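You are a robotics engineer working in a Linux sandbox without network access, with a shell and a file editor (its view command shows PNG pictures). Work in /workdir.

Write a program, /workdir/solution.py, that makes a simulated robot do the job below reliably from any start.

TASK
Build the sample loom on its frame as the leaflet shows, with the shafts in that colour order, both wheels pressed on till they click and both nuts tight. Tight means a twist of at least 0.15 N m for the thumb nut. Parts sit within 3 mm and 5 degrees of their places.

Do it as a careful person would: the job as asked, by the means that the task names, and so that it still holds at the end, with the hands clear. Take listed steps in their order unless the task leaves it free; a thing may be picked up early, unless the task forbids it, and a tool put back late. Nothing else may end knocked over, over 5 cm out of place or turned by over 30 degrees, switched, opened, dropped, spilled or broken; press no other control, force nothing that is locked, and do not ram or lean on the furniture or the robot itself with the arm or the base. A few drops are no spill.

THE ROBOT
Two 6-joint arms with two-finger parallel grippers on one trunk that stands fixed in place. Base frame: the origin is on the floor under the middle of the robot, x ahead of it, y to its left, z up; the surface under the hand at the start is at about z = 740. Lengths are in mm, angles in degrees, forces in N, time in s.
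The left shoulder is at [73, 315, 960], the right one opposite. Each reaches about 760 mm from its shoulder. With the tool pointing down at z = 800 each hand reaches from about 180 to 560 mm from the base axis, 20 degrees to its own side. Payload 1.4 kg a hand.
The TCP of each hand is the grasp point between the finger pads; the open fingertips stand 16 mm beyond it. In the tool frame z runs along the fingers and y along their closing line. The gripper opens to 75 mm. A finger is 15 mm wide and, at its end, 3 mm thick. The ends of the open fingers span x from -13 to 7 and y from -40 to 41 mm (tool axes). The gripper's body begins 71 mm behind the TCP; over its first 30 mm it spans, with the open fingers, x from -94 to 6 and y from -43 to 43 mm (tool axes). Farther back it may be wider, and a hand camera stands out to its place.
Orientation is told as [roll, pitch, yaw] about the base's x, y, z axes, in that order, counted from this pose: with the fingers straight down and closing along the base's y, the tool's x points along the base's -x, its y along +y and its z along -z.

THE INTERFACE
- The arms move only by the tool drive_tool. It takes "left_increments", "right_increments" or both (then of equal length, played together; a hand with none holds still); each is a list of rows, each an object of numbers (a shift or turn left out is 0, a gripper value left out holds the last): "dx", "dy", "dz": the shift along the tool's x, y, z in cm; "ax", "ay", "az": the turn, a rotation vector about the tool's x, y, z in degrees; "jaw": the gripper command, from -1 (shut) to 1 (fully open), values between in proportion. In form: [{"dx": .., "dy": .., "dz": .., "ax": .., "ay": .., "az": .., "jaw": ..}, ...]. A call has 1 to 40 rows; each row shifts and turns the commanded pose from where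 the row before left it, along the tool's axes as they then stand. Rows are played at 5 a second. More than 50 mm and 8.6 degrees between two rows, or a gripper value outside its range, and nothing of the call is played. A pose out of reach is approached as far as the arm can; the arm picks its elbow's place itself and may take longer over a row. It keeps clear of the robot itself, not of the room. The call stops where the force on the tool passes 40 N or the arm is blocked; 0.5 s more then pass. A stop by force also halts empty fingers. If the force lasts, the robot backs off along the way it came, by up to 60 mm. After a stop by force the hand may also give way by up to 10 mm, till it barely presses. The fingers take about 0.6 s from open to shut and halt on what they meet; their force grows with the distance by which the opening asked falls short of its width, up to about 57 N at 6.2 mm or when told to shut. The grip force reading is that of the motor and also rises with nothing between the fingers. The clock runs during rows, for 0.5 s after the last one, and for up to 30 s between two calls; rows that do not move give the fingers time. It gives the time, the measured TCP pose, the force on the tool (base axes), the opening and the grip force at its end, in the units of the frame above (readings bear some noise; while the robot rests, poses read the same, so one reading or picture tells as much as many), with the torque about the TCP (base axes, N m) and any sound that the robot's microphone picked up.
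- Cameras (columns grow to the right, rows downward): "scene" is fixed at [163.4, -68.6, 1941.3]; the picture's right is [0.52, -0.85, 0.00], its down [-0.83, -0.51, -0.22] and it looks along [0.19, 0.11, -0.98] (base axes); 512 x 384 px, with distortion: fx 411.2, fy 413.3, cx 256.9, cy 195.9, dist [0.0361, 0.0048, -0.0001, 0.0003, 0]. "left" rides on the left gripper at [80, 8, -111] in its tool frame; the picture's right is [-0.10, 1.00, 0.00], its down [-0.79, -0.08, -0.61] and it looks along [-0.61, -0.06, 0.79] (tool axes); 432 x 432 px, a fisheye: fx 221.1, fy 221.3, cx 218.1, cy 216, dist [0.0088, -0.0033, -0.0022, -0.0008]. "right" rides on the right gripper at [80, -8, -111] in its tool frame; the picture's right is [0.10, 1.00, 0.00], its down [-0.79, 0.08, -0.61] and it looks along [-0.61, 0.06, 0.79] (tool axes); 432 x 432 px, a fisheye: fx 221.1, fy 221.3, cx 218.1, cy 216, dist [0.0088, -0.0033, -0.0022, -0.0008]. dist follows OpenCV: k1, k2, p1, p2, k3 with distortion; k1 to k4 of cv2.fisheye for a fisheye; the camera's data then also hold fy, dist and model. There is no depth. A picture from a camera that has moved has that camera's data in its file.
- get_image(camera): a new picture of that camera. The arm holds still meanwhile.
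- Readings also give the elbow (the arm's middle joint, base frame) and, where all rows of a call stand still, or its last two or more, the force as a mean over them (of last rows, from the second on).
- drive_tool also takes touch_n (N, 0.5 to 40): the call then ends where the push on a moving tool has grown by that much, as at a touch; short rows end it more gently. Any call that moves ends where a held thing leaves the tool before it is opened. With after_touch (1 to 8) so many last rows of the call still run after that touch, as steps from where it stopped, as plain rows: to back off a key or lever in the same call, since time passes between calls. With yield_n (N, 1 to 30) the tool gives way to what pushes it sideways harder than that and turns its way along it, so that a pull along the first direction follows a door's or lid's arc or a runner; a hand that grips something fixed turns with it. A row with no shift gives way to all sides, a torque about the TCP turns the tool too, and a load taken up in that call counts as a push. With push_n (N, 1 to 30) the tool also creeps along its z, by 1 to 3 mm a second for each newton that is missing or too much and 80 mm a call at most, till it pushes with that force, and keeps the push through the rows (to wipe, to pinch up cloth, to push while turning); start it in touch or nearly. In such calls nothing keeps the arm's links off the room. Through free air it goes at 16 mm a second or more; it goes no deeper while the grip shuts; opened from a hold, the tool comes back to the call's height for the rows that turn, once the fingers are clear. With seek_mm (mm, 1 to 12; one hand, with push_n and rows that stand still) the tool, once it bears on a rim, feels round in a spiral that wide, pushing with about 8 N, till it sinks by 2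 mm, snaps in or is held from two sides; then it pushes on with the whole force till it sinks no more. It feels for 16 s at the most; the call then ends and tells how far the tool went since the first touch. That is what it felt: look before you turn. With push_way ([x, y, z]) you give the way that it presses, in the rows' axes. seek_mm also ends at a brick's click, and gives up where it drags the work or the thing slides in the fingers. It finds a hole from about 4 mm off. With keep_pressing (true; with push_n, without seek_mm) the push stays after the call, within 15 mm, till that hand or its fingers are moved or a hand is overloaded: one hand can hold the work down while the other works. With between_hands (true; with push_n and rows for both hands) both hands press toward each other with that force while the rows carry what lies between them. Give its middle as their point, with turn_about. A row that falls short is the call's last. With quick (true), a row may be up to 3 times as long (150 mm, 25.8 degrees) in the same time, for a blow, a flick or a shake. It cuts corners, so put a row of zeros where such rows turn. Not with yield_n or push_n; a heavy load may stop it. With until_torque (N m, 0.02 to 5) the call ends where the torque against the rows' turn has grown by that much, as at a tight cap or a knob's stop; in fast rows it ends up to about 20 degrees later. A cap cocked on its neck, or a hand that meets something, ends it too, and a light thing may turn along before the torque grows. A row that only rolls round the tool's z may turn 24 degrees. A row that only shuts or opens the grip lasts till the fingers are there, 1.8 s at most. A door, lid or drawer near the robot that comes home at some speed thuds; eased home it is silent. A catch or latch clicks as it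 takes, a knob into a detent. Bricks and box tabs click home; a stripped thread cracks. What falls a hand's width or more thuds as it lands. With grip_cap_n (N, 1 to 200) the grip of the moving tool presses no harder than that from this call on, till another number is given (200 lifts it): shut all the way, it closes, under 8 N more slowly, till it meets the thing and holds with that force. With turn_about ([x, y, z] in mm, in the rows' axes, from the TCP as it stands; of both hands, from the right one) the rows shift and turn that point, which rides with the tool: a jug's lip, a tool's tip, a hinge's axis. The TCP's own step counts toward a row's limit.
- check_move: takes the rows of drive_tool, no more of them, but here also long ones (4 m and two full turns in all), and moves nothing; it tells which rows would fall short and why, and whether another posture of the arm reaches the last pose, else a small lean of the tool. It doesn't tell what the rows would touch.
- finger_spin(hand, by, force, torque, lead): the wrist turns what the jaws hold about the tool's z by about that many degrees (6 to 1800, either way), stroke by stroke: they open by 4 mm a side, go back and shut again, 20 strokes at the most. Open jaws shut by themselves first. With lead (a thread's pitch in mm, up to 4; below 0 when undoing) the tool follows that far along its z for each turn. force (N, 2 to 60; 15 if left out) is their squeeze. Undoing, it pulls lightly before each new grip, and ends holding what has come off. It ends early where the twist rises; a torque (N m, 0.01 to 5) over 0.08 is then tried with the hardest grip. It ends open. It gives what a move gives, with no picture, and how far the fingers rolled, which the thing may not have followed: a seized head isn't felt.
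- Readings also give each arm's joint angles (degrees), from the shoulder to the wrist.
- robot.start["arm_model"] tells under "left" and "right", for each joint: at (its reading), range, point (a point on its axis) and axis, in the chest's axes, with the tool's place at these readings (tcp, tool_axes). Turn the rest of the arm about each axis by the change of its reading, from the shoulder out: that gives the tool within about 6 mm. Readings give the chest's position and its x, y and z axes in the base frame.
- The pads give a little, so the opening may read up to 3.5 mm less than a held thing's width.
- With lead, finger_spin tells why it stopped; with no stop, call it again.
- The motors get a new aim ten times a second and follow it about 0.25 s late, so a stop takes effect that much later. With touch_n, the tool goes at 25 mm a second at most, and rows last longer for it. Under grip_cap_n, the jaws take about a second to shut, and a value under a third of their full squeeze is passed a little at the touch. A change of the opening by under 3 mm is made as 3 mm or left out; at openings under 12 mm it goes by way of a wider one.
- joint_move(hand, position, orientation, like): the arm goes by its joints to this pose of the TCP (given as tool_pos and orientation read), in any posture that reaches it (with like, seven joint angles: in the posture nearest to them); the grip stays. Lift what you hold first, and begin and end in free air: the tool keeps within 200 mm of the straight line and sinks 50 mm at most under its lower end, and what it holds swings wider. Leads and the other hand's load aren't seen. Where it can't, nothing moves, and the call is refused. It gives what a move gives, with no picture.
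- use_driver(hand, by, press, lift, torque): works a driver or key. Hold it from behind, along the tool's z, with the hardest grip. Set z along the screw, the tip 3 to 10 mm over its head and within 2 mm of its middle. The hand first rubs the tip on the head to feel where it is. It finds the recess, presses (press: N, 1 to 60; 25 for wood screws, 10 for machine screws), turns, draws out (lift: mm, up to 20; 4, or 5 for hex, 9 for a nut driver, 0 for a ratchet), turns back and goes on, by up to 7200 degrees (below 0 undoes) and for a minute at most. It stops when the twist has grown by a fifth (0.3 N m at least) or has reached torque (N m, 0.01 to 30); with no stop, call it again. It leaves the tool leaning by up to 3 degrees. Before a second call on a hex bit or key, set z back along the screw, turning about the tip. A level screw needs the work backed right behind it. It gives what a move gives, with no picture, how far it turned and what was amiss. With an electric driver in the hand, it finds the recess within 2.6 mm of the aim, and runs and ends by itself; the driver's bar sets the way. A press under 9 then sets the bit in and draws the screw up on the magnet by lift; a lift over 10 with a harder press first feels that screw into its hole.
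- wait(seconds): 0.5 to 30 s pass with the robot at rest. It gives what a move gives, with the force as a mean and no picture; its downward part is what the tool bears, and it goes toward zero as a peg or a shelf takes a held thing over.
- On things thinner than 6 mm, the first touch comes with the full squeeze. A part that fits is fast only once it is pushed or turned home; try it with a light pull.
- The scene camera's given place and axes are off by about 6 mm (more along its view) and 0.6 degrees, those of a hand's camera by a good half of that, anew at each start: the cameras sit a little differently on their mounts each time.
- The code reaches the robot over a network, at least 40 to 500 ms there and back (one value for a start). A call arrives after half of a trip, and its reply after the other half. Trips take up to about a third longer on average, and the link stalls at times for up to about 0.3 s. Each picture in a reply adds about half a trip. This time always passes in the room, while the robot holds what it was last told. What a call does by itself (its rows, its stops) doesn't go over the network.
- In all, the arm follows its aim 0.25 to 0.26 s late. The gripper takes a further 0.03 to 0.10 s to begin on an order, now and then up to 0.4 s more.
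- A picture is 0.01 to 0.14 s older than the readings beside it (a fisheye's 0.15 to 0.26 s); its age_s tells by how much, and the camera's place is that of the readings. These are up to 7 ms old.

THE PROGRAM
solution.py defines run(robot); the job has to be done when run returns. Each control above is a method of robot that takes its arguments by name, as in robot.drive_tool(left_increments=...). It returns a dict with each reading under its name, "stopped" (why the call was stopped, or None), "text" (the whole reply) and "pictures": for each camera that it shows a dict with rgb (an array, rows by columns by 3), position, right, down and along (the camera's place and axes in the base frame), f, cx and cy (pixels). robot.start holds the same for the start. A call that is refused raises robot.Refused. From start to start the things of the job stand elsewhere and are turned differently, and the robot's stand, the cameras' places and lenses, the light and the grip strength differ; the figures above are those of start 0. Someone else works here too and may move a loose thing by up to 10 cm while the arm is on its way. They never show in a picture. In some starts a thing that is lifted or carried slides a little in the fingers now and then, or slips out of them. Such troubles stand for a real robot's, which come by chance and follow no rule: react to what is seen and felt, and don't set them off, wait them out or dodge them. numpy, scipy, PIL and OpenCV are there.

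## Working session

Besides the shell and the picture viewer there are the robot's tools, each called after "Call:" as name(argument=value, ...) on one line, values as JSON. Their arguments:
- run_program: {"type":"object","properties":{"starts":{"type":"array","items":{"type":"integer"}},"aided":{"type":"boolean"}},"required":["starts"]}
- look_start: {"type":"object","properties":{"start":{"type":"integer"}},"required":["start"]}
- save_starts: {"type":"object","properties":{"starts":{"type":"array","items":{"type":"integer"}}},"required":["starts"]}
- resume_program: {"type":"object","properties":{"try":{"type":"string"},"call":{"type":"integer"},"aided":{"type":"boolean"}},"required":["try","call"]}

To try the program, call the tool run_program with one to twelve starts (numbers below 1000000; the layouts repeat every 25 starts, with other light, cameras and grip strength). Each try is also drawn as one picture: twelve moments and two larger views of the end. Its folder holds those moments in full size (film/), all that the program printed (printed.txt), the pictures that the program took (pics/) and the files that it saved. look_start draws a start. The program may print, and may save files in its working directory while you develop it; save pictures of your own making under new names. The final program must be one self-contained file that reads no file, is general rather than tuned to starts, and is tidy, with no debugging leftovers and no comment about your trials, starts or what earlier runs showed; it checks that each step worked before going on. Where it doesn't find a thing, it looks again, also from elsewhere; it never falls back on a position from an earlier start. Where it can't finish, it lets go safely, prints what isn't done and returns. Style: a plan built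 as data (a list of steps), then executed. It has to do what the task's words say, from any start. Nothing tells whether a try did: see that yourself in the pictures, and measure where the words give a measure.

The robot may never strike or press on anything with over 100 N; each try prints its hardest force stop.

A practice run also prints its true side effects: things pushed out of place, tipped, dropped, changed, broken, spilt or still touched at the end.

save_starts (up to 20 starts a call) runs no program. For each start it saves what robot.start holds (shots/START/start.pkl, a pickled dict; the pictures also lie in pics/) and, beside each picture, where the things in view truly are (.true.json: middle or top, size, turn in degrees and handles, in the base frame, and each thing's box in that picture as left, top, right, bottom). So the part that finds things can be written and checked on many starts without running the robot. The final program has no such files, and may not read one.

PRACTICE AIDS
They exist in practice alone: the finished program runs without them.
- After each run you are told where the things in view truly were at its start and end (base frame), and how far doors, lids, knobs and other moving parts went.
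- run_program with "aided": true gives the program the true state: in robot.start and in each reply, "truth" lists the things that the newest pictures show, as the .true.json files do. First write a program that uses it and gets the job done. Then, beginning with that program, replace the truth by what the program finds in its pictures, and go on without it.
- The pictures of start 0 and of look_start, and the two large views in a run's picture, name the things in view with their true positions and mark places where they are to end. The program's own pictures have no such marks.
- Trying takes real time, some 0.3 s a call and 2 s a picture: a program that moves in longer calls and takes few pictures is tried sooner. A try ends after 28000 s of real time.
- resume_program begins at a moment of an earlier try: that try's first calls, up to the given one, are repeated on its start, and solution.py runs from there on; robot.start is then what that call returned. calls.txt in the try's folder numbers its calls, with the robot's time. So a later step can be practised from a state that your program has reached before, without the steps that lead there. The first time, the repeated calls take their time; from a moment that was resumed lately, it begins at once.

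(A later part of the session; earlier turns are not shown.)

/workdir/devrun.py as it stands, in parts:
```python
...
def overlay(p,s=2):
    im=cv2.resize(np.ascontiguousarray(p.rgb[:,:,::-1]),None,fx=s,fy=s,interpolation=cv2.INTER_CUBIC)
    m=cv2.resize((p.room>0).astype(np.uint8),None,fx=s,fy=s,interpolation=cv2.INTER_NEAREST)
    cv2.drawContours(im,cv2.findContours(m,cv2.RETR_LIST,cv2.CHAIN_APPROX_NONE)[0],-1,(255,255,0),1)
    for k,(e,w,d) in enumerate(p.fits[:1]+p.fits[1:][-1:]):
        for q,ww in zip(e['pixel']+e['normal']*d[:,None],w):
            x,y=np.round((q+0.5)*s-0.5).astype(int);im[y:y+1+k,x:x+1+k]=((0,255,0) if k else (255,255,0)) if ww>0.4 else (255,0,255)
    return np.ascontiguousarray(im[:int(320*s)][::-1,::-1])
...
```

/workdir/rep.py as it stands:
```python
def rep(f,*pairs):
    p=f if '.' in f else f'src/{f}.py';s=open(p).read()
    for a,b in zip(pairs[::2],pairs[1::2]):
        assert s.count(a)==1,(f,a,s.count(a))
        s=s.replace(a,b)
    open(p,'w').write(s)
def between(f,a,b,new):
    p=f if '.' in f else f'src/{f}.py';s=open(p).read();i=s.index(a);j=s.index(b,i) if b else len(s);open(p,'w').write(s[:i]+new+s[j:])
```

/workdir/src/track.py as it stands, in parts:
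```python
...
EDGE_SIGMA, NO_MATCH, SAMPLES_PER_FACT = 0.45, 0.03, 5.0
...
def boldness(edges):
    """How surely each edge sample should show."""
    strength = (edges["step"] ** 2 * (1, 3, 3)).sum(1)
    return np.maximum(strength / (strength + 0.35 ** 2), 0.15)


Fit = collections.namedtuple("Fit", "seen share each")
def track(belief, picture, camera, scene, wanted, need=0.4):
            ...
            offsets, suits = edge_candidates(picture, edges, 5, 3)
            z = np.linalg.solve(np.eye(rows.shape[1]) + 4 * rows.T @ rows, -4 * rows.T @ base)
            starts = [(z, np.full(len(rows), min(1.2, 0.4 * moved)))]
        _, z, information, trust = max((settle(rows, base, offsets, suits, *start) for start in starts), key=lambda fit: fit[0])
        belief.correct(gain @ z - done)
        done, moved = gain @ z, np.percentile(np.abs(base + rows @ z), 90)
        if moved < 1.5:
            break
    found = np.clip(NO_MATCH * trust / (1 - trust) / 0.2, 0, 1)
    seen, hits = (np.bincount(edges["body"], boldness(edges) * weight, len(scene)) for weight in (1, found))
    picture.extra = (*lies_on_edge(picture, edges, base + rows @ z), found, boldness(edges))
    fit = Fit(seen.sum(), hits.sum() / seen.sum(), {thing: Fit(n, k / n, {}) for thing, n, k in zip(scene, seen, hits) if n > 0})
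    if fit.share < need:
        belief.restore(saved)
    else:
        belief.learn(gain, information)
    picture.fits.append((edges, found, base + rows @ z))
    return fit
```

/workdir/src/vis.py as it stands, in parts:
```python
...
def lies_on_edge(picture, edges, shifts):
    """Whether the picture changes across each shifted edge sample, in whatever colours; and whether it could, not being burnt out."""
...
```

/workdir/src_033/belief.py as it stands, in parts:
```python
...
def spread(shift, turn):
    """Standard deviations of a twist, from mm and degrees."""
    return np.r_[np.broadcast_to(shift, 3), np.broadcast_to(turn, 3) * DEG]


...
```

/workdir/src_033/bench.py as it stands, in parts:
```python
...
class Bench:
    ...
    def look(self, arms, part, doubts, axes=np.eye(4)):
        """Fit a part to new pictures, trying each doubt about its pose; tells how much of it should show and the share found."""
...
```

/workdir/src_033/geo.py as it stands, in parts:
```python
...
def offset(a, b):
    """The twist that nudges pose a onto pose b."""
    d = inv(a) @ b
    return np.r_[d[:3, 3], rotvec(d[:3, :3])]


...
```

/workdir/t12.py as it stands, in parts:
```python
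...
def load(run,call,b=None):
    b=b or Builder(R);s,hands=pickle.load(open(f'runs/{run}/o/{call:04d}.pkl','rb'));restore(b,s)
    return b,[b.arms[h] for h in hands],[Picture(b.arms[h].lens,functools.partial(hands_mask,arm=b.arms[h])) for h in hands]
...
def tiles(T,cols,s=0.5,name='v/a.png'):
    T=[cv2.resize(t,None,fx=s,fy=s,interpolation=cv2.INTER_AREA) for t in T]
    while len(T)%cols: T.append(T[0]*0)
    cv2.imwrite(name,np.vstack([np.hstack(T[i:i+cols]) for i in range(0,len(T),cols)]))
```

```bash
cd /workdir; ls runs | tail -8; for r in runs/033_*; do echo $r; grep -E "^===|TROUBLE" $r/log.txt | awk '{ if ($1=="===") {for(i=2;i<=NF;i++) if($i=="call"){name=$2" "$3; t=$(i+3)}; printf "\n %s@%s:", name, t} else {s=""; for(i=4;i<=NF&&i<10;i++) s=s" "$i; printf " [%s]", s} }' | sed 's/ call@/@/' | cut -c1-260 | tr '\n' ' ' | cut -c1-2600; echo; done
```

```text
032_start250
033_start26
033_start27
033_start29
033_start30
033_start32
033_start38
033_start48
runs/033_start26
  front roller@112: [ it does not sit in its]  back roller@337:  front wheel@437:  back wheel@715: [ it is not where it was] [ did not find it] [ it is not where it was] [ did not find it] [ found no way to hold it] [ found no way to hold it] [ found no way to hold it] [ found no way to hold it]  back beam@1159: [ it does not sit in its] [ it does not sit in its] [ found no way to hold it] [ found no way to hold it] [ found no way to hold it] [ found no way to hold it] [ found no way to hold it] [ found no way to hold it]  front beam@1474:  left post@1595:  right post@1692:  blue shaft@1867:  green shaft@2028:  yellow shaft@2191:  red shaft@2336:  castle top@2435: [ it is not where it was] [ it is not where it was] [ it is not where it was] [ it is not where it was] [ it is not where it was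] [ it is not where it was] [ it is not where it was]  right nut@2791: [ the right arm was stopped: out] [ the right arm was stopped: stopped] [ did not find it] [ did not find it] [ did not find it] [ did not find it] [ did not find it] [ did not find it]  left nut@3797: [ found no way to hold it] [ found no way to hold it] [ found no way to hold it] [ found no way to hold it] [ found no way to hold it] [ found no way to hold it] [ found no way to hold it] [ found no way to hold it]  left beater@3966:  right beater@4078:  reed@4196: [ found no way to hold it] [ found no way to hold it] [ found no way to hold it] [ found no way to hold it] [ found no way to hold it] [ found no way to hold it] [ found no way to hold it] [ found no way to hold it]  beater cap@4241: [ the right hand does not hold]  review@4393:  back wheel@4596: [ found no way to hold it] [ found no way to hold it] [ found no way to hold it] [ found no way to hold it] [ found no way to hold it] [ found no way to hold it] [ found no way to hold it] [ found no way to hold it]  back beam@4596: [ found no way to hold it] [ found no way to hold it] [ found no way to hold it] [ found no way to hold it] [ found no way to hold it] [ found no way to hold it] [ found no way to hold it] [ found no way to hold it]  right post@4596: [ found no way to hold it] [ found no way to hold it] [ found no way to hold it] [ found no way to hold it] [ found no way to hold it] [ found no way to hold it] [ found no way to hold it] [ found no way to hold it]  left nut@4596: [ found no way to hold it] [ found no way to hold it] [ found no way to hold it] [ found no way to hold it] [ found no way to hold it] [ found no way to turn it] [ found no way to turn it] [ found no way to turn it]  reed@4817: [ found no way to hold it] [ found

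runs/033_start27
  front roller@106:  back roller@173:  front wheel@268: [ the right hand does not hold] [ did not find it] [ it is not where it was] [ it is not where it was]  back wheel@965: [ it is not where it was] [ did not find it] [ found no way to hold it] [ found no way to hold it] [ found no way to hold it] [ found no way to hold it] [ found no way to hold it] [ found no way to hold it]  back beam@1245:  front beam@1435:  left post@1510:  right post@1599:  blue shaft@1761:  green shaft@2021:  yellow shaft@2216:  red shaft@2348:  castle top@2434: [ it is not where it was] [ it is not where it was] [ it is not where it was] [ it is not where it was] [ it is not where it was] [ it is not where it was] [ it is not where it was]  right nut@2858: [ the right hand does not hold] [ the right hand does not hold] [ found no way to hold it] [ found no way to hold it] [ found no way to hold it] [ found no way to hold it] [ found no way to hold it] [ found no way to hold it]  left nut@3084: [ the left hand does not hold]  left beater@3681:  right beater@3772:  reed@3867: [ the right hand does not hold]  beater cap@4038: [ the right hand does not hold] [ the right hand does not hold] [ found no way to hold it] [ found no way to hold it] [ found no way to hold it] [ found no way to hold it] [ found no way to hold it] [ found no way to hold it]  review@4164:  back wheel@4228: [ found no way to hold it] [ found no way to hold it] [ found no way to hold it] [ found no way to hold it] [ found no way to hold it] [ found no way to hold it] [ found no way to hold it] [ found no way to hold it]  right nut@4228: [ found no way to hold it] [ found no way to hold it] [ found no way to hold it] [ found no way to hold it] [ found no way to hold it] [ found no way to hold it] [ found no way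 to hold it] [ found no way to hold it]  beater cap@4228: [ found no way to hold it] [ found no way to hold it] [ found no way to hold it] [ found no way to hold it] [ found no way to hold it] [ found no way to hold it] [ found no way to hold it] [ found no way to hold it]  end@4262: 

runs/033_start29
  front roller@251:  back roller@350:  front wheel@423:  back wheel@543:  back beam@656:  front beam@718: [ it is not where it was] [ it would not go in] [ it would not go in] [ it would not go in] [ it would not go in] [ it would not go in] [ it would not go in] [ it would not go in]  left post@1893:  right post@1956:  blue shaft@2043: [ something held up the right arm]  green shaft@2139: [ found no free way for the] [ something held up the right arm] [ something held up the right arm] [ something held up the right arm] [ something held up the right arm] [ something held up the right arm] [ something held up the right arm] [   yellow shaft@2332: [ found no free way for the] [ found no free way for the] [ found no free way for the] [ something held up the right arm] [ something held up the right arm] [ it is not where it was] [ the right arm was stopped: stopped]  red shaft@2575:  castle top@2660:  right nut@2786:  left nut@3108: [ the right arm was stopped: stopped]  left beater@3478:  right beater@3555:  reed@3665:  beater cap@3765: [ it is not where it was] [ the right hand does not hold] [ the right hand does not hold] [ did not find it] [ did not find it] [ did not find it] [ did not find it] [ did not find it]  review@4834:  front beam@4902: [ did not find it] [ did not find it] [ did not find it] [ did not find it] [ did not find it] [ did not find it] [ did not find it] [ did not find it]  green shaft@6238: [ did not find it] [ did not find it] [ found no way to hold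 it] [ found no way to hold it] [ found no way to hold it] [ found no way to hold it] [ found no way to hold it] [ found no way to hold it]  beater cap@6760: [ did not find it] [ did not find it] [ did not find it] [ did not find it] [ did not find it] [ did not find it] [ did not find it] [ did not find it]  end@8212: 

runs/033_start30
  front roller@119:  back roller@231:  front wheel@317:  back wheel@613:  back beam@751: [ it is not where it was] [ did not find it] [ did not find it] [ did not find it] [ did not find it] [ the second hand missed it] [ the second hand missed it] [ the second hand missed it]  front beam@1792: [ it is not where it was] [ did not find it] [ did not find it] [ did not find it] [ it is not where it was] [ did not find it] [ it is not where it was] [ did not find it]  left post@2811:  right post@2908:  blue shaft@3085:  green shaft@3264:  yellow shaft@3431:  red shaft@3571: [ something held up the left arm] [ something held up the left arm] [ something held up the left arm] [ something held up the left arm]  castle top@3709:  right nut@3812: [ something held up the right arm] [ something held up the left arm] [ something held up the left arm] [ the right arm was stopped: stopped]  left nut@4237: [ something held up the left arm] [ something held up the left arm] [ something held up the left arm] [ something held up the left arm] [ something held up the left arm] [ something held up the left arm] [ something held up the left arm] [ some  left beater@4420: [ something held up the left arm]  right beater@4511:  reed@4613:  beater cap@4720: [ it is not where it was] [ did not find it]  review@5244:  back beam@5307: [ did not find it] [ did not find it] [ did not find it] [ did not find it] [ did not find it] [ did not find it] [ did not find it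] [ did not find it]  front beam@6720: [ did not find it] [ did not find it] [ did not find it] [ did not find it] [ did not find it] [ did not find it] [ it is not where it was] [ it is not where it was]  left nut@8220:  end@8511: 

runs/033_start32
  front roller@100: [ the right arm was stopped: stopped]  back roller@211:  front wheel@295:  back wheel@623:  back beam@758: [ it does not sit in its] [ found no way to hold it] [ found no way to hold it] [ found no way to hold it] [ found no way to hold it] [ found no way to hold it] [ found no way to hold it] [ found no way to hold it]  front beam@944:  left post@1038:  right post@1119: [ the right arm was stopped: stopped] [ found no way to hold it] [ found no way to hold it] [ found no way to hold it] [ found no way to hold it] [ found no way to hold it] [ found no way to hold it] [ found no way to hold it]  left nut@1282: [ something held up the left arm] [ it is not on its stud]  left beater@1850:  right beater@1951: [ the left arm was stopped: stopped] [ did not find it] [ found no way to hold it] [ found no way to hold it] [ found no way to hold it] [ found no way to hold it] [ found no way to hold it] [ found no way to hold it]  review@2424:  back beam@2457: [ found no way to hold it] [ found no way to hold it] [ found no way to hold it] [ found no way to hold it] [ found no way to hold it] [ found no way to hold it] [ found no way to hold it] [ found no way to hold it]  right post@2457: [ found no way to hold it] [ found no way to hold it] [ found no way to hold it] [ found no way to hold it] [ found no way to hold it] [ found no way to hold it] [ found no way to hold it] [ found no way to hold it]  right beater@2457: [ found no way to hold it] [ found no way to hold it] [ found no way to hold it] [ found no way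 to hold it] [ found no way to hold it] [ found no way to hold it] [ found no way to hold it] [ found no way to hold it]  end@2492: 

runs/033_start38
  front roller@101:  back roller@185:  front wheel@261: [ the right arm was stopped: out]  back wheel@413:  back beam@545:  front beam@689:  left post@759:  right post@827:  blue shaft@1039:  green shaft@1184: [ the right arm was stopped: out]  yellow shaft@1394:  red shaft@1552:  castle top@1651:  right nut@1748:  left nut@2105: [ the left hand does not hold] [ the left hand does not hold] [ found no way to hold it] [ found no way to hold it] [ found no way to hold it] [ found no way to hold it] [ found no way to hold it] [ found no way to hold it]  left beater@2404:  right beater@2493:  reed@2595:  beater cap@2676:  review@2770:  left nut@2832: [ found no way to hold it] [ found no way to hold it] [ found no way to hold it] [ found no way to hold it] [ found no way to hold it] [ found no way to hold it] [ found no way to hold it] [ found no way to hold it]  end@2850: 

runs/033_start48
  front roller@101:  back roller@183:  front wheel@259:  back wheel@408:  back beam@552:  front beam@696:  left post@778:  right post@849:  blue shaft@1006:  green shaft@1170:  yellow shaft@1362:  red shaft@1503:  castle top@1588:  right nut@1676: [ it does not sit in its] [ something held up the right arm] [ did not find it] [ did not find it] [ did not find it] [ something held up the right arm] [ did not find it] [ did not find it]  left nut@2500: [ the left arm was stopped: out] [ the jaws missed it] [ the right arm was stopped: stopped]  left beater@3014:  right beater@3092:  reed@3238: [ a move is out of the] [ a move is out of the] [ a move is out of the] [ a move is out of the] [ a move is out of the] [ a move is out of the] [ a move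 is out of the] [ a move is out of the]  beater cap@3324:  review@3401:  right nut@3487: [ did not find it] [ did not find it] [ did not find it] [ did not find it] [ did not find it] [ did not find it] [ did not find it] [ did not find it]  reed@4299: [ found no way to hold it] [ found no way to hold it] [ found no way to hold it] [ found no way to hold it] [ found no way to hold it] [ found no way to hold it] [ found no way to hold it] [ found no way to hold it]  end@4320: 
```

```bash
cd /workdir; grep -E "^===" runs/033_start38/log.txt | tail -4; grep -E "^===" runs/033_start48/log.txt | sed -n 13p;  grep -E "^===" runs/032_start250/log.txt | tail -2; ls runs | tr '\n' ' '; nproc; free -m | head -2
```

```text
=== beater cap call 1262 t 2676 real 4946 cpu 320 joi 4/4/4 dri 731/3619/2410 wai 220/358/262 get 307/449/0
=== review call 1304 t 2770 real 5124 cpu 334 joi 4/4/4 dri 756/3746/2496 wai 227/372/270 get 317/465/0
=== left nut call 1334 t 2832 real 5212 cpu 346 joi 4/4/4 dri 770/3788/2549 wai 235/380/280 get 325/475/0
=== end call 1335 t 2850 real 5260 cpu 358 joi 4/4/4 dri 771/3805/2566 wai 235/380/280 get 325/475/0
=== castle top call 792 t 1588 real 2721 cpu 177 joi 2/2/2 dri 424/1907/1400 wai 151/244/186 get 215/318/0
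003_start3 004_start3 005_start3 006_start3 007_start28 007_start3 008_start3 009_start3 010_start3 011_start0 011_start1 011_start12 011_start19 011_start21 011_start24 011_start5 011_start9 012_start0 013_start0 014_start0 015_start0 016_start0 017_start0 018_start0 019_start0 020_start0 021_start103 021_start25 021_start55 021_start75 022_start103 022_start25 022_start55 022_start75 023_start100 023_start104 023_start105 023_start111 023_start112 023_start50 024_start125 024_start136 024_start137 024_start150 024_start175 024_start200 025_start136 025_start137 025_start150 025_start225 025_start250 026_start137 027_start250 028_start250 029_start250 030_start250 031_start250 032_start250 033_start26 033_start27 033_start29 033_start30 033_start32 033_start38 033_start48 2
               total        used        free      shared  buff/cache   available
Mem:            3984         384        3575          13         277        3599
```

```bash
cd /workdir; cat lg.sh; cat t12.py; cat t8.py; cat t14.py; cat strays.py | head -30; cat sh2.py
```

```text
# compact logs: lg.sh run [from call] [width] [to call]
for d in runs/$1*; do echo "## $d"; grep -v -e '^ *~*^*$' -e '^ *[~^]\+[~^ ]*$' -e '^    [a-z]' -e ' survey [0-9]' $d/log.txt | awk -v c=${2:-0} -v e=${4:-99999} '{if($1 ~ /^[0-9]+$/) n=$1} n>=c && n<=e' | sed -e 's/  */ /g' -e 's/\[ /[/g' -e 's/File "solution.py", line//' -e 's/ joi .*//' -e '/s at \[/s/\] \[[^[]*$/]/' -e 's/\. /  /g; s/\.\]/]/g; s/  */ /g' | cut -c1-${3:-170}; done
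import sys; sys.path.insert(0,'/workdir')
from t8 import *
import glob
exec(open('devrun.py').read())
def load(run,call,b=None):
    b=b or Builder(R);s,hands=pickle.load(open(f'runs/{run}/o/{call:04d}.pkl','rb'));restore(b,s)
    return b,[b.arms[h] for h in hands],[Picture(b.arms[h].lens,functools.partial(hands_mask,arm=b.arms[h])) for h in hands]
def calls(run): return sorted(int(f[-8:-4]) for f in glob.glob(f'runs/{run}/o/*.pkl'))
def tiles(T,cols,s=0.5,name='v/a.png'):
    T=[cv2.resize(t,None,fx=s,fy=s,interpolation=cv2.INTER_AREA) for t in T]
    while len(T)%cols: T.append(T[0]*0)
    cv2.imwrite(name,np.vstack([np.hstack(T[i:i+cols]) for i in range(0,len(T),cols)]))
import sys; sys.path.insert(0,'src')
from build import *
import json,time
np.set_printoptions(precision=1,suppress=True)
import pickle
class R: Refused=KeyError;start=pickle.load(open('shots/3/start.pkl','rb'))
def layout(s,yaw=0):
    b=Builder(R)
    T=[t for c in ('scene','left','right') for t in json.load(open(f'shots/{s}/pics/000_{c}.true.json'))['things']]
    c=min([t['centre'] for t in T if t['name']=='cross beam']);r=[t for t in T if t['name']=='reed'][0];tp=[t for t in T if t['name']=='castle top'][0]
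    for k,v in dict(tray=yawed(c[0],c[1],740),frame=yawed(c[0]+26,c[1]+330,740,yaw),rack=yawed(*r['centre'][:2],740,r['yaw']+90)).items(): b.fixtures[k].value=v
    if tp['tilt']: b.parts['castle top'].put(b.table,yawed(*tp['centre'][:2],751,tp['yaw']%180-90)@pose(turn=rot(X*4*DEG))if 0 else pose((*tp['centre'][:2],751),rot(Y*4*DEG))@yawed(0,0,0,tp['yaw']%180-90),spread(1,1))
    b.parts['left nut'].value=yawed(345,-50,0)
    b.fixtures['leaflet'].value=b.frame.value@yawed(248,0,0)@LEAFLET_LEAN;b.scene=list(b.fixtures.values())+list(b.parts.values());return b
if __name__=='__main__':
  for s,yaw in eval(sys.argv[1]):
    b=layout(s,yaw);print('start',s,b.frame.place[:2,3])
    for st in PLAN:
        t=time.time()
        if len(sys.argv)<3 or any(w in st.part for w in sys.argv[2:]):
          try: print('  ',st.part,*[f'{h.arm.hand[0]} c={h.cost:.1f} p={h.grasp.tool[:3,3].round()} z={h.grasp.tool[:3,2].round(1)} |' for h in b.chain(st)],round(time.time()-t))
          except Trouble as e: print('  ',st.part,e,round(time.time()-t))
        b.parts[st.part].put(b.frame,st.seat,spread(1,1))
import sys; sys.path.insert(0,'/workdir')
from t8 import *
from strays import STRAY
import build
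build.relay=lambda *a:[]
for s in eval(sys.argv[1]):
    b=layout(s);b.fixtures['leaflet'].value=b.frame.value@yawed(248,-40,0)@LEAFLET_LEAN
    for st in PLAN[:13]: b.parts[st.part].put(b.frame,st.seat,spread(1,1))
    out=[]
    for st,p in ((PLAN[14],(183,-140,8)),(PLAN[13],STRAY.get(s))):
        if p is None: continue
        b.parts['left nut'].value=b.parts['right nut'].value=pose((0,0,-100));nut=b.parts[st.part];nut.value=pose(p);t=time.time()
        try: h,=b.chain(st);out.append(f'{h.arm.hand[0]} c={h.cost:4.1f} {h.grasp.family[0]*12},{h.grasp.family[1]} {time.time()-t:.0f}s')
        except Trouble as e:
            G=grasps_on('nut',nut.shape)
            f=lambda A:A.arm.hand[0]+str(sorted({h.grasp.family[0]*12 for h in A.holds(1)}))
            out.append('NONE pick '+' '.join(f(Access(a,'nut',nut.place,G,picking_stops,b.bodies(nut))) for a in b.arms.values())+' place '+' '.join(f(b.access(a,st,G)) for a in b.arms.values()))
    print(s,b.frame.place[:2,3],' | '.join(out),flush=True)
STRAY={0:(282,-137,8),1:(324,1,0),2:(381,-34,0),3:(315,39,0),4:(359,-43,0),5:(365,51,0),6:(364,49,0),7:(347,26,0),8:(353,-1,0),9:(366,10,0),10:(318,-134,0),11:(350,-76,0),16:(419,-63,0),17:(263,-140,8),18:(340,14,0),19:(334,-129,0),20:(353,46,0),21:(330,-154,0),22:(366,-93,0),24:(327,-3,0)}
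import sys,cv2,numpy as np
run=sys.argv[1];ims=[cv2.imread(f'runs/{run}/o/{int(c):04d}.jpg') for c in sys.argv[2].split(',')]
s=float(sys.argv[3]) if len(sys.argv)>3 else 0.6
cols=int(sys.argv[4]) if len(sys.argv)>4 else 2
tiles=[]
for c,im in zip(sys.argv[2].split(','),ims):
    for k in range(im.shape[1]//864):
        t=cv2.resize(im[:,k*864:(k+1)*864],None,fx=s,fy=s,interpolation=cv2.INTER_AREA);cv2.putText(t,f'{c}.{k}',(4,16),0,0.55,(0,255,255),2);tiles.append(t)
while len(tiles)%cols: tiles.append(tiles[0]*0)
cv2.imwrite('v/a.png',np.vstack([np.hstack(tiles[i:i+cols]) for i in range(0,len(tiles),cols)]))
```

```bash
cd /workdir; for r in 021_start25 022_start55 023_start50 024_start125 025_start136 025_start250 026_start137 028_start250 031_start250 ; do echo $r $(grep -E "^===" runs/$r/log.txt | tail -1); done; grep -E "^===" runs/033_start30/log.txt | awk '{print $0}' | cut -c1-140 | sed -n '7p;13p;19p;21p;23p;24p'; cat runs/033_start38/printed.txt | tail -5; ls runs/033_start38 | head -40 | tr '\n' ' '
```

```text
021_start25 === back beam call 107 t 228 real 366
022_start55 === right post call 269 t 577 real 1064
023_start50 === castle top call 156 t 285 real 530 cpu 44 joi 2/2/2 dri 70/331/242 wai 36/65/41 get 48/72/0
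024_start125 === castle top call 152 t 274 real 600 cpu 42 joi 2/2/2 dri 69/396/234 wai 35/71/38 get 46/76/0
025_start136 === back wheel call 244 t 532 real 856 cpu 67 joi 2/2/2 dri 126/589/466 wai 49/84/64 get 67/109/0
025_start250 === castle top call 156 t 312 real 569 cpu 49 joi 2/2/2 dri 70/354/264 wai 36/74/45 get 48/79/0
026_start137
028_start250 === blue gone call 172 t 350 real 78 cpu 4 dri 10/63/346 wai 3/7/4 get 3/5/0
031_start250
=== left post call 754 t 2811 real 6095 cpu 2379 joi 2/2/2 dri 356/2463/2574 wai 182/269/235 get 214/333/0
=== castle top call 1181 t 3709 real 7336 cpu 2458 joi 2/2/2 dri 592/3353/3370 wai 259/370/337 get 328/488/0
=== beater cap call 1646 t 4720 real 9271 cpu 2542 joi 3/5/3 dri 904/4913/4303 wai 321/494/414 get 418/640/0
=== back beam call 1817 t 5307 real 10328 cpu 2855 joi 3/5/3 dri 1000/5552/4847 wai 355/537/457 get 459/697/0
=== left nut call 2268 t 8220 real 16813 cpu 6384 joi 3/5/3 dri 1173/7839/7583 wai 494/711/633 get 598/910/0
=== end call 2394 t 8511 real 18515 cpu 6390 joi 3/5/3 dri 1281/9456/7863 wai 503/768/644 get 607/933/0
UNDONE {'left nut': 'found no way to hold it that reaches its place'}
calls.txt cp_1016.pkl cp_1124.pkl cp_1169.pkl cp_1220.pkl cp_1262.pkl cp_1304.pkl cp_132.pkl cp_1334.pkl cp_1335.pkl cp_200.pkl cp_267.pkl cp_338.pkl cp_378.pkl cp_415.pkl cp_43.pkl cp_526.pkl cp_604.pkl cp_701.pkl cp_779.pkl cp_828.pkl cp_873.pkl cp_89.pkl film film.png log.txt o pics printed.txt solution.py 
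```

```bash
cd /workdir; sed -n '1,6p' runs/033_start38/calls.txt | cut -c1-300; ls t*.py; grep -l "known_command\|command" t1[5-9].py t2*.py 2>/dev/null; python3 -c "import mujoco" ; python3 -c "import pybullet"; grep -h "closing" runs/033_start30/log.txt | cut -c1-150 | awk 'NR%4==0' | head -20
```

```text
1 1.1 s joint_move
2 2.0 s joint_move
3 4.2 s drive_tool
4 8.1 s drive_tool
5 9.2 s wait
6 9.4 s get_image
t1.py
t10.py
t11.py
t12.py
t13.py
t14.py
t15.py
t16.py
t17.py
t18.py
t2.py
t3.py
t4.py
t5.py
t6.py
t7.py
t8.py
t9.py
t16.py
 185   410s closing [-0.   0.2  0.7  0.2  0.2 -0.1] [-0.1  0.1 -0.2 -0.1 -0.1 -0.1]
 271   601s closing [-3.2  0.7 -0.6  0.1 -0.2 -0.1] [-0.3  0.2 -0.6  0.5 -0.3 -0.1]
 508  1615s closing [ -1.5  -1.9 -18.3  -2.   -1.5  -0.2] [ 0.  -0.1  0.4 -0.4  0.   0.3]
 536  1689s closing [ -1.   -1.4 -20.6   1.7  -1.8  -0.5] [-0.2  0.2 -0.3  0.4 -0.2 -0.3]
 564  1758s closing [  0.4  -1.1 -18.1   1.8  -1.5  -0.9] [-0.3  1.  -2.   1.7 -0.4 -0.6]
 825  2992s closing [-1.   0.6 -0.2 -0.3 -0.1 -0.1] [-0.3  0.6 -0.6  0.4 -0.1 -0.2]
 976  3295s closing [-1.1  0.5  0.6  0.2  0.1 -0.1] [ 0.1  0.1 -0.9  1.  -0.4  0. ]
1131  3603s closing [ 1.8  0.2  0.9 -0.1  0.2  0. ] [ 0.4 -0.7 -1.   2.1  0.4  0.2]
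1507  4444s closing [-0.3  0.   0.4 -0.1 -0.1 -0.1] [ 0.4 -0.7 -1.3  1.9 -0.2  0.6]Traceback (most recent call last):
  File "<string>", line 1, in <module>
    import pybullet
ModuleNotFoundError: No module named 'pybullet'
```

```bash
cd /workdir; cat t17.py | head -50; cat t18.py | head -30; sh lg.sh 033_start38 873 150 1016 | cut -c1-140 | grep -v " look " | head -60
```

```text
from t12 import *
import re
# pick-time looks: measures at the true place and at wrong places
run=sys.argv[1];out=[];rng=np.random.default_rng(0)
L=[(int(m[1]),m[2],float(m[3])) for m in re.finditer(r'(?m)^ *(\d+) +\d+s look (\w+) \d share ([\d.]+)',open(f'runs/{run}/log.txt').read())]
lim=int(sys.argv[2]);b=Builder(R);have=set(calls(run))
L=[l for l in L if l[0]<lim and l[0] in have];L=[l for l in L if l[2]<0.55][:25]+[l for l in L if l[2]>=0.55][::6]
for call,kind,old in L:
    b,arms,pics=load(run,call,b);arm,p=arms[0],pics[0]
    c=[t for t in b.scene if t.kind==kind]
    if not c: continue
    part=min(c,key=lambda t:np.linalg.norm(t.place[:3,3]-arm.place[:3,3]))
    b.find_moved=lambda *a:None;b.orient(arm,p,part);S=b.belief.save()
    for neg in (0,1,1):
        b.belief.restore(S)
        if neg:
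            a=rng.uniform(0,7);w=shifted(part.place,rng.uniform(25,50)*np.array([np.cos(a),np.sin(a),0]));w[:3,:3]=rot(Z*rng.choice([-1,1])*rng.uniform(15,40)*DEG)@w[:3,:3];part.value=inv(part.parent.place)@w
        part.loosen(spread(3,2) if neg or old<0.55 else spread(1,1));f=track(b.belief,p,arm.camera,b.scene,[part],0.0)
        if f.seen>10: out.append((run,call,kind,isinstance(part.parent,Arm),neg,old,f.seen,f.share,p.extra))
pickle.dump(out,open(f'/tmp/pres_{run}.pkl','wb'))
import pickle,glob,numpy as np
D=[x for f in sorted(glob.glob('/tmp/pres_*.pkl')) for x in pickle.load(open(f,'rb'))]
def m(x):
    on,ok,found,bold=x[8];w=bold*ok;return (w*found).sum()/(w.sum()+1),(w*on).sum()/(w.sum()+1),(w*np.maximum(found,on)).sum()/(w.sum()+1),(w*(found+on)/2).sum()/(w.sum()+1)
np.set_printoptions(precision=2,suppress=True,linewidth=200)
for name,sel in (('pos good',lambda x:not x[4] and x[5]>=.55),('pos low',lambda x:not x[4] and x[5]<.55),('neg',lambda x:x[4])):
    M=np.array([(x[7],*m(x)) for x in D if sel(x)]);print(name,len(M));print(np.percentile(M,[2,10,50,90,98],0).T)
for x in D:
    if not x[4] and m(x)[3]<0.5: print(x[0][-2:],x[1],x[2],'held'*x[3],x[5],int(x[6]),np.array([x[7],*m(x)]))
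## runs/033_start38
 873 1748s seated? [[1.1 1.5 0 ] [0.2 1.5 0 ]] [0.1 0.7] 208.51 0.78
=== right nut call 873 t 1748 real 3047 cpu 191
 878 1763s chain right c=4.7 p=[-8 0 22] z=[0.6 0 -0.8] y=[0 1 0] |
 889 1796s closing [-2.7 0.6 -1.3 -0.2 -0.2 0.2] [-0.2 -0 0 -0.3 -0 -0.1]
 893 1802s chain right c=0.0 p=[-8 0 24] z=[0.7 0 -0.7] y=[-0 1 0] |
 907 1832s at [[0.5 1.6]] [18.7]
 911 1838s at [[1 1.3]] [20.2]
 915 1843s at [[0.5 0.4]] [21]
 916 1849s entered [[-0 0.3 0 ]] [5.8]
 917 1854s worked 3.00 [[0.2 0.6 0 ]] [5.6]
 921 1860s at [[1.2 -2 ]] [6.9]
 926 1865s seated? [[1.2 -1.3 0 ]] [6.8] 92.09 0.58
 926 1865s sweep right 144 [0.2 0.6 -0.8]
 935 1886s nut at [[1.1 -1.3 0 ]] [5.6]
 938 1893s stroke 4 0 0.01 41.80 0.00 [2.2 2.3 1 0.9 7.3 3.4]
 942 1903s stroke 18 20 0.02 26.60 16.00 [1.7 12.3 -1.2 8.4 -2.2 7.9]
 946 1915s stroke 18 20 0.06 27.10 16.70 [1.2 9.4 1.5 7.7 -6 7 ]
 950 1927s stroke 18 20 0.05 26.60 16.50 [2.6 9.6 0.7 7.4 -1 7.8]
 954 1940s stroke 18 20 0.07 27.10 16.20 [1.6 14.8 -7.7 15.3 -4.1 9.8]
 957 1942s nut at [[1.3 -1.3 0 ]] [4.8]
 960 1954s stroke 18 20 0.04 26.80 16.70 [2.8 9 1 6.9 0.8 7.2]
 964 1966s stroke 18 20 0.07 27.10 16.40 [2.3 7.1 1 7.1 -0.4 5 ]
 968 1979s stroke 18 20 0.05 26.80 16.30 [2.3 7.5 2.7 4.8 -0.5 3.3]
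 972 1991s stroke 18 20 0.06 26.90 17.10 [1.4 4.1 5.4 3.5 -5.2 3.1]
 975 1993s nut at [[1.6 -1.5 0 ]] [3.2]
 978 2005s stroke 18 20 0.02 26.90 16.00 [1.3 6.3 2.3 6.1 -7.1 4.1]
 982 2017s stroke 18 20 0.08 26.60 16.20 [1 8.5 0.5 9.2 -5.2 6.5]
 986 2030s stroke 18 20 0.04 27.00 16.20 [1.2 10 -4.5 12.9 -5.5 8.9]
 990 2042s stroke 18 20 0.05 26.50 16.60 [2 5.2 4.3 6.3 -2.3 5.3]
 993 2044s nut at [[1.8 -1.6 0 ]] [1.8]
 996 2056s stroke 18 20 0.08 27.10 16.70 [3.2 9.5 -2.6 13.2 -5.5 11.6]
1000 2068s stroke 18 20 0.07 26.50 16.10 [1.7 0.7 8.5 2.4 -2.7 4.4]
1004 2080s stroke 18 20 0.03 27.10 15.90 [4.4 9.8 -4.8 16 0.2 12.5]
1008 2092s stroke 18 20 0.14 27.00 18.70 [3.6 -0.7 10 1.9 -5.5 13.4]
1011 2094s nut at [[2.1 -1.7 0 ]] [0.2]
1014 2102s stroke 4 46 0.35 26.20 41.60 [2.1 -5.2 9.8 19 11.4 20.3]
=== left nut call 1016 t 2105 real 3827 cpu 211
```

```bash
cd /workdir; cat > /tmp/e.py <<'EOF'
from rep import *
rep('track','''    found = np.clip(NO_MATCH * trust / (1 - trust) / 0.2, 0, 1)
    seen, hits = (np.bincount(edges["body"], boldness(edges) * weight, len(scene)) for weight in (1, found))
    picture.extra = (*lies_on_edge(picture, edges, base + rows @ z), found, boldness(edges))
    fit = Fit(seen.sum(), hits.sum() / seen.sum(), {thing: Fit(n, k / n, {}) for thing, n, k in zip(scene, seen, hits) if n > 0})
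''','''    on_edge, readable = lies_on_edge(picture, edges, base + rows @ z)
    found = (np.clip(NO_MATCH * trust / (1 - trust) / 0.2, 0, 1) + on_edge) / 2
    seen, hits = (np.bincount(edges["body"], boldness(edges) * readable * weight, len(scene)) for weight in (1, found))
    fit = Fit(seen.sum(), hits.sum() / (seen.sum() + 1e-9), {thing: Fit(n, k / n, {}) for thing, n, k in zip(scene, seen, hits) if n > 0})
''')
EOF
PYTHONPATH=. python3 /tmp/e.py
grep -n -E "look (beam|top|cap|wheel).* share 0\.[0-3]|found (beam|cap|wheel|nut)|TROUBLE" runs/033_start30/log.txt | sed -n 1,30p | cut -c1-120;  grep -n -E "look (beam|top|cap|wheel).* share 0\.[0-3]|found (beam|cap|wheel|nut)|TROUBLE" runs/033_start29/log.txt | sed -n 1,8p | cut -c1-120; grep -n -E "look (beam|top|cap|wheel).* share 0\.[0-3]|found (beam|cap|wheel|nut)|TROUBLE" runs/033_start26/log.txt | sed -n 2,16p | cut -c1-120
```

```text
13:  43   104s look top 1 share 0.30 seen 144 WIDE
77: 181   400s look wheel 1 share 0.00 seen 0 
78: 184   405s look wheel 1 share 0.00 seen 0 
119: 282   630s look wheel 1 share 0.00 seen 0 
146: 347   765s look beam 1 share 0.20 seen 49 
147: 347   765s TROUBLE it is not where it was
148: 350   772s look beam 1 share 0.28 seen 73 
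149: 353   776s found beam 0.61 [ 463.7 -433.   742.6] [-1.4 -0.2 -1. ]
150: 358   792s look beam 1 share 0.36 seen 52 
151: 362   798s found beam 0.61 [ 513.7 -440.6  746.9] [ 1.7 -0.1 -0.2]
152: 365   809s look beam 1 share 0.36 seen 40 
153: 368   816s found beam 0.61 [ 515.  -451.4  742.5] [ 1.2 -0.  -0.2]
154: 371   825s look beam 1 share 0.39 seen 50 
155: 374   831s found beam 0.47 [ 463.4 -434.1  743. ] [-0.4  0.1 -0.8]
156: 377   865s found beam 0.50 [ 463.4 -434.1  743. ] [-0.4  0.1 -0.8]
157: 380   900s found beam 0.48 [ 463.4 -434.1  743. ] [-0.4  0.1 -0.8]
158: 383   937s found beam 0.54 [ 463.4 -434.1  743. ] [-0.4  0.1 -0.8]
159: 383   937s TROUBLE did not find it
160: 386   972s look beam 1 share 0.36 seen 85 
161: 389   978s found beam 0.46 [ 463.4 -434.1  742.9] [-0.4  0.1 -0.8]
162: 392   991s found beam 0.57 [ 463.7 -435.   742.3] [  2.4   1.5 179.5]
163: 395  1002s look beam 1 share 0.25 seen 82 
164: 398  1008s found beam 0.35 [ 463.7 -435.   742.3] [  2.4   1.5 179.5]
165: 401  1018s found beam 0.51 [ 463.4 -434.1  742.9] [-0.4  0.1 -0.8]
166: 404  1053s found beam 0.53 [ 463.4 -434.1  742.9] [-0.4  0.1 -0.8]
167: 407  1087s found beam 0.68 [ 463.7 -434.2  760. ] [  -1.3 -179.3    0.7]
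168: 410  1122s look beam 1 share 0.21 seen 80 
169: 413  1128s found beam 0.75 [ 433.7 -415.2  753.3] [ 0.2 90.4 -1.2]
170: 416  1165s look beam 1 share 0.34 seen 42 
171: 416  1165s TROUBLE did not find it
15:  49   110s look top 1 share 0.39 seen 200 
88: 217   555s look wheel 1 share 0.00 seen 0 
131: 318   732s look beam 1 share 0.38 seen 67 
132: 318   732s TROUBLE it is not where it was
134: 327   744s found beam 0.56 [ 447.3 -442.7  742.3] [  0.6   0.5 176.9]
137: 333   758s look beam 1 share 0.00 seen 0 
169: 409   940s TROUBLE it would not go in
203: 473  1088s TROUBLE it would not go in
132: 304   736s look wheel 1 share 0.00 seen 0 
154: 363   869s look wheel 1 share 0.36 seen 44 
155: 363   869s TROUBLE it is not where it was
156: 366   874s found wheel 0.68 [ 608.5 -191.3  756.8] [0.7 1.2 1.7]
157: 369   884s look wheel 1 share 0.12 seen 50 
158: 372   888s found wheel 0.25 [ 608.4 -191.2  756.7] [0.7 1.2 1.7]
159: 375   895s found wheel 0.78 [ 591.3 -192.6  757.5] [  -1.7   -0.9 -179.2]
161: 381   910s found wheel 0.35 [ 589.6 -192.   785.3] [ 0.2  2.  -0.3]
162: 386   928s found wheel 0.00 [ 589.6 -192.   785.3] [ 0.2  2.  -0.3]
163: 390   941s found wheel 0.34 [ 589.6 -192.   785.3] [ 0.2  2.  -0.3]
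164: 393   953s found wheel 0.22 [ 589.6 -192.   785.3] [ 0.2  2.  -0.3]
165: 393   953s TROUBLE did not find it
166: 397   970s found wheel 0.57 [ 605.3 -201.5  750.4] [  2.    1.1 179.4]
170: 411  1018s look wheel 2 share 0.29 seen 18 
171: 411  1018s TROUBLE it is not where it was
```

```bash
cd /workdir; cat > t19.py <<'EOF'
from t12 import *
def relook(run,call,name,doubts=(spread(1,1),spread(4,3))):
    b,arms,pics=load(run,call);b.snap=lambda *a:pics;b.find_moved=lambda *a:None;part=b.parts[name]
    if part not in b.scene: b.scene.append(part)
    p0=part.place;f=b.look(arms,part,list(doubts));print(run,call,name,'seen %.0f share %.2f'%f[:2],offset(p0,part.place)/spread(1,1));return b,pics
if __name__=='__main__':
    T=[]
    for a in eval(sys.argv[1]):
        b,p=relook('033_start%d'%a[0],*a[1:]);T.append(overlay(p[0]))
    tiles(T,3,0.5)
EOF
grep -E "look top.* share 0\.[0-3]" runs/033_start26/log.txt runs/033_start27/log.txt | sed -n '1,2p;9,11p'
python3 t19.py "[(30,43,'castle top'),(30,347,'back beam'),(30,350,'back beam'),(30,358,'back beam'),(29,318,'front beam'),(26,363,'back wheel')]"
```

```text
runs/033_start26/log.txt:1013  2463s look top 1 share 0.36 seen 31 WIDE
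runs/033_start26/log.txt:1027  2490s look top 1 share 0.20 seen 39 
runs/033_start27/log.txt:1022  2516s look top 1 share 0.28 seen 64 WIDE
runs/033_start27/log.txt:1050  2587s look top 1 share 0.33 seen 42 
runs/033_start27/log.txt:1060  2607s look top 1 share 0.39 seen 42 WIDE
033_start30 43 castle top seen 130 share 0.31 [ 0.4  0.9  1.1  1.3 -1.4  2.1]
033_start30 347 back beam seen 48 share 0.76 [-0.1  0.5 -0.3 -0.5  0.   0.1]
033_start30 350 back beam seen 71 share 0.82 [ 0.5  0.4 -0.6  0.1 -0.7  0. ]
033_start30 358 back beam seen 51 share 0.58 [-0.2 -0.5  0.1  0.9  0.2  0.5]
033_start29 318 front beam seen 57 share 0.74 [-0.1 -0.  -0.1  0.  -0.  -0. ]
033_start26 363 back wheel seen 45 share 0.46 [ 0.1 -1.1 -0.1 -0.1 -0.   0.4]
```

View /workdir/v/a.png

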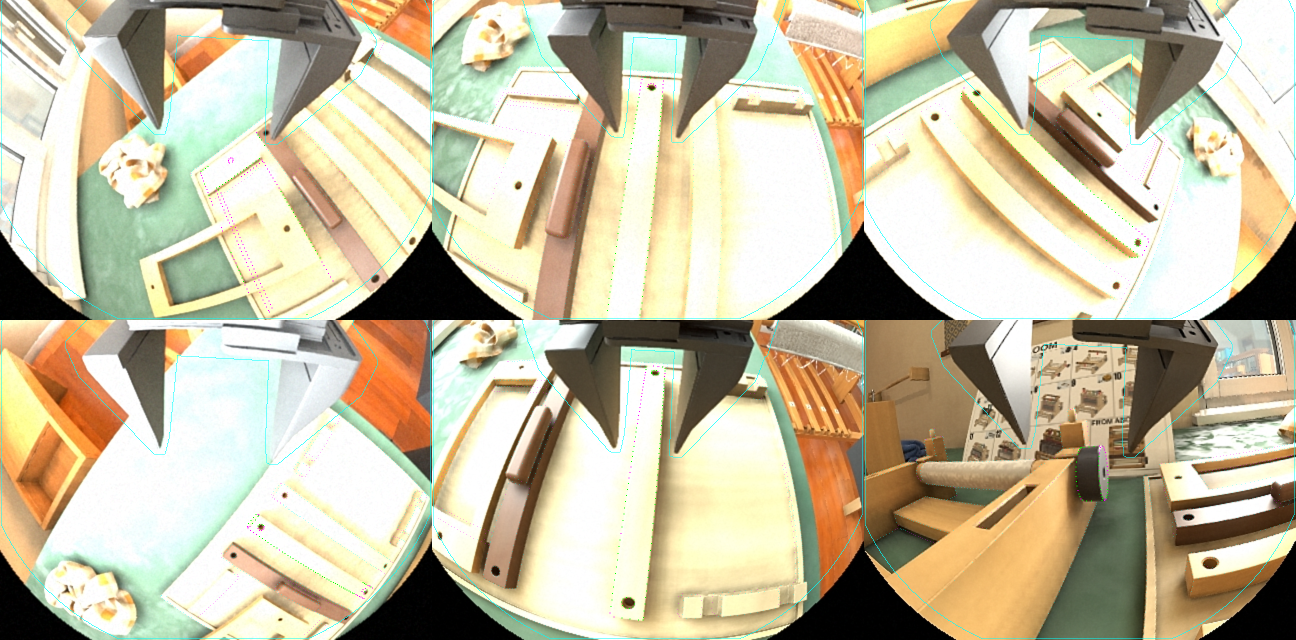

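```bash
cd /workdir; cat runs/033_*/log.txt | grep -E ">> stopped|TROUBLE the .* arm was" | sed -e 's/^ *[0-9]* *[0-9]*s//' | cut -c1-170 | sort | uniq -c | sort -rn | head; grep -B3 -A1 "TROUBLE the right arm was stopped: out" runs/033_start38/log.txt | cut -c1-260; cat mkbuild.py
```

```text
      3  TROUBLE the right arm was stopped: out of reach
      1  TROUBLE the right arm was stopped: stopped in row 9 (right hand): the held thing left the tool; the commanded pose is now the measured one
      1  TROUBLE the right arm was stopped: stopped in row 4 (right hand): the held thing left the tool; the commanded pose is now the measured one
      1  TROUBLE the right arm was stopped: stopped in row 17 (right hand): the held thing left the tool; the commanded pose is now the measured one
      1  TROUBLE the right arm was stopped: stopped in row 15 (right hand): the held thing left the tool; the commanded pose is now the measured one
      1  TROUBLE the right arm was stopped: stopped in row 13 (right hand): the held thing left the tool; the commanded pose is now the measured one
      1  TROUBLE the right arm was stopped: stopped in row 11 (right hand): the held thing left the tool; the commanded pose is now the measured one
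      1  TROUBLE the right arm was stopped: stopped in row 1 (right hand): the held thing left the tool; the commanded pose is now the measured one
      1  TROUBLE the left arm was stopped: stopped in row 9 (left hand): the held thing left the tool; the commanded pose is now the measured one
      1  TROUBLE the left arm was stopped: out of reach
 196   406s pinch 48.50 25.70
 196   406s pinch 48.50 25.70
   >> drive_tool right hand out of reach, approached as far as the arm can: row 1 (row 1: the arm can't take that pose from this posture; short by 0.0 mm and 3.0 degrees)
 197   408s TROUBLE the right arm was stopped: out of reach
=== back wheel call 200 t 413 real 583 cpu 73 joi 3/2/3 dri 104/340/363 wai 40/50/47 get 53/70/0
--
 666  1321s glided [[ 1.5 -1.9  0. ] [ 2.3 -1.9  0. ]] [66.9 67.8]
 667  1325s glided [[ 2.7 -1.8  0. ] [ 3.6 -1.8  0. ]] [12.3 12.5]
   >> drive_tool right hand out of reach, approached as far as the arm can: row 3 (row 3: the arm would meet the other arm; short by 3.0 mm and 0.0 degrees)
 668  1326s TROUBLE the right arm was stopped: out of reach
 671  1337s chain right c=0.0 p=[  2. -22. 174.] z=[ 1.  0. -0.] y=[-0.  1.  0.] |
import sys,re
out=[]
for i,f in enumerate(sys.argv[1:]):
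    s=open(f if '/' in f or f.endswith('.py') else f'src/{f}.py').read()
    s=re.sub(r'^from \w+ import \*\n','',s,flags=re.M)
    out.append(s.strip('\n'))
open('solution.py','w').write('\n\n\n'.join(out)+'\n')
```

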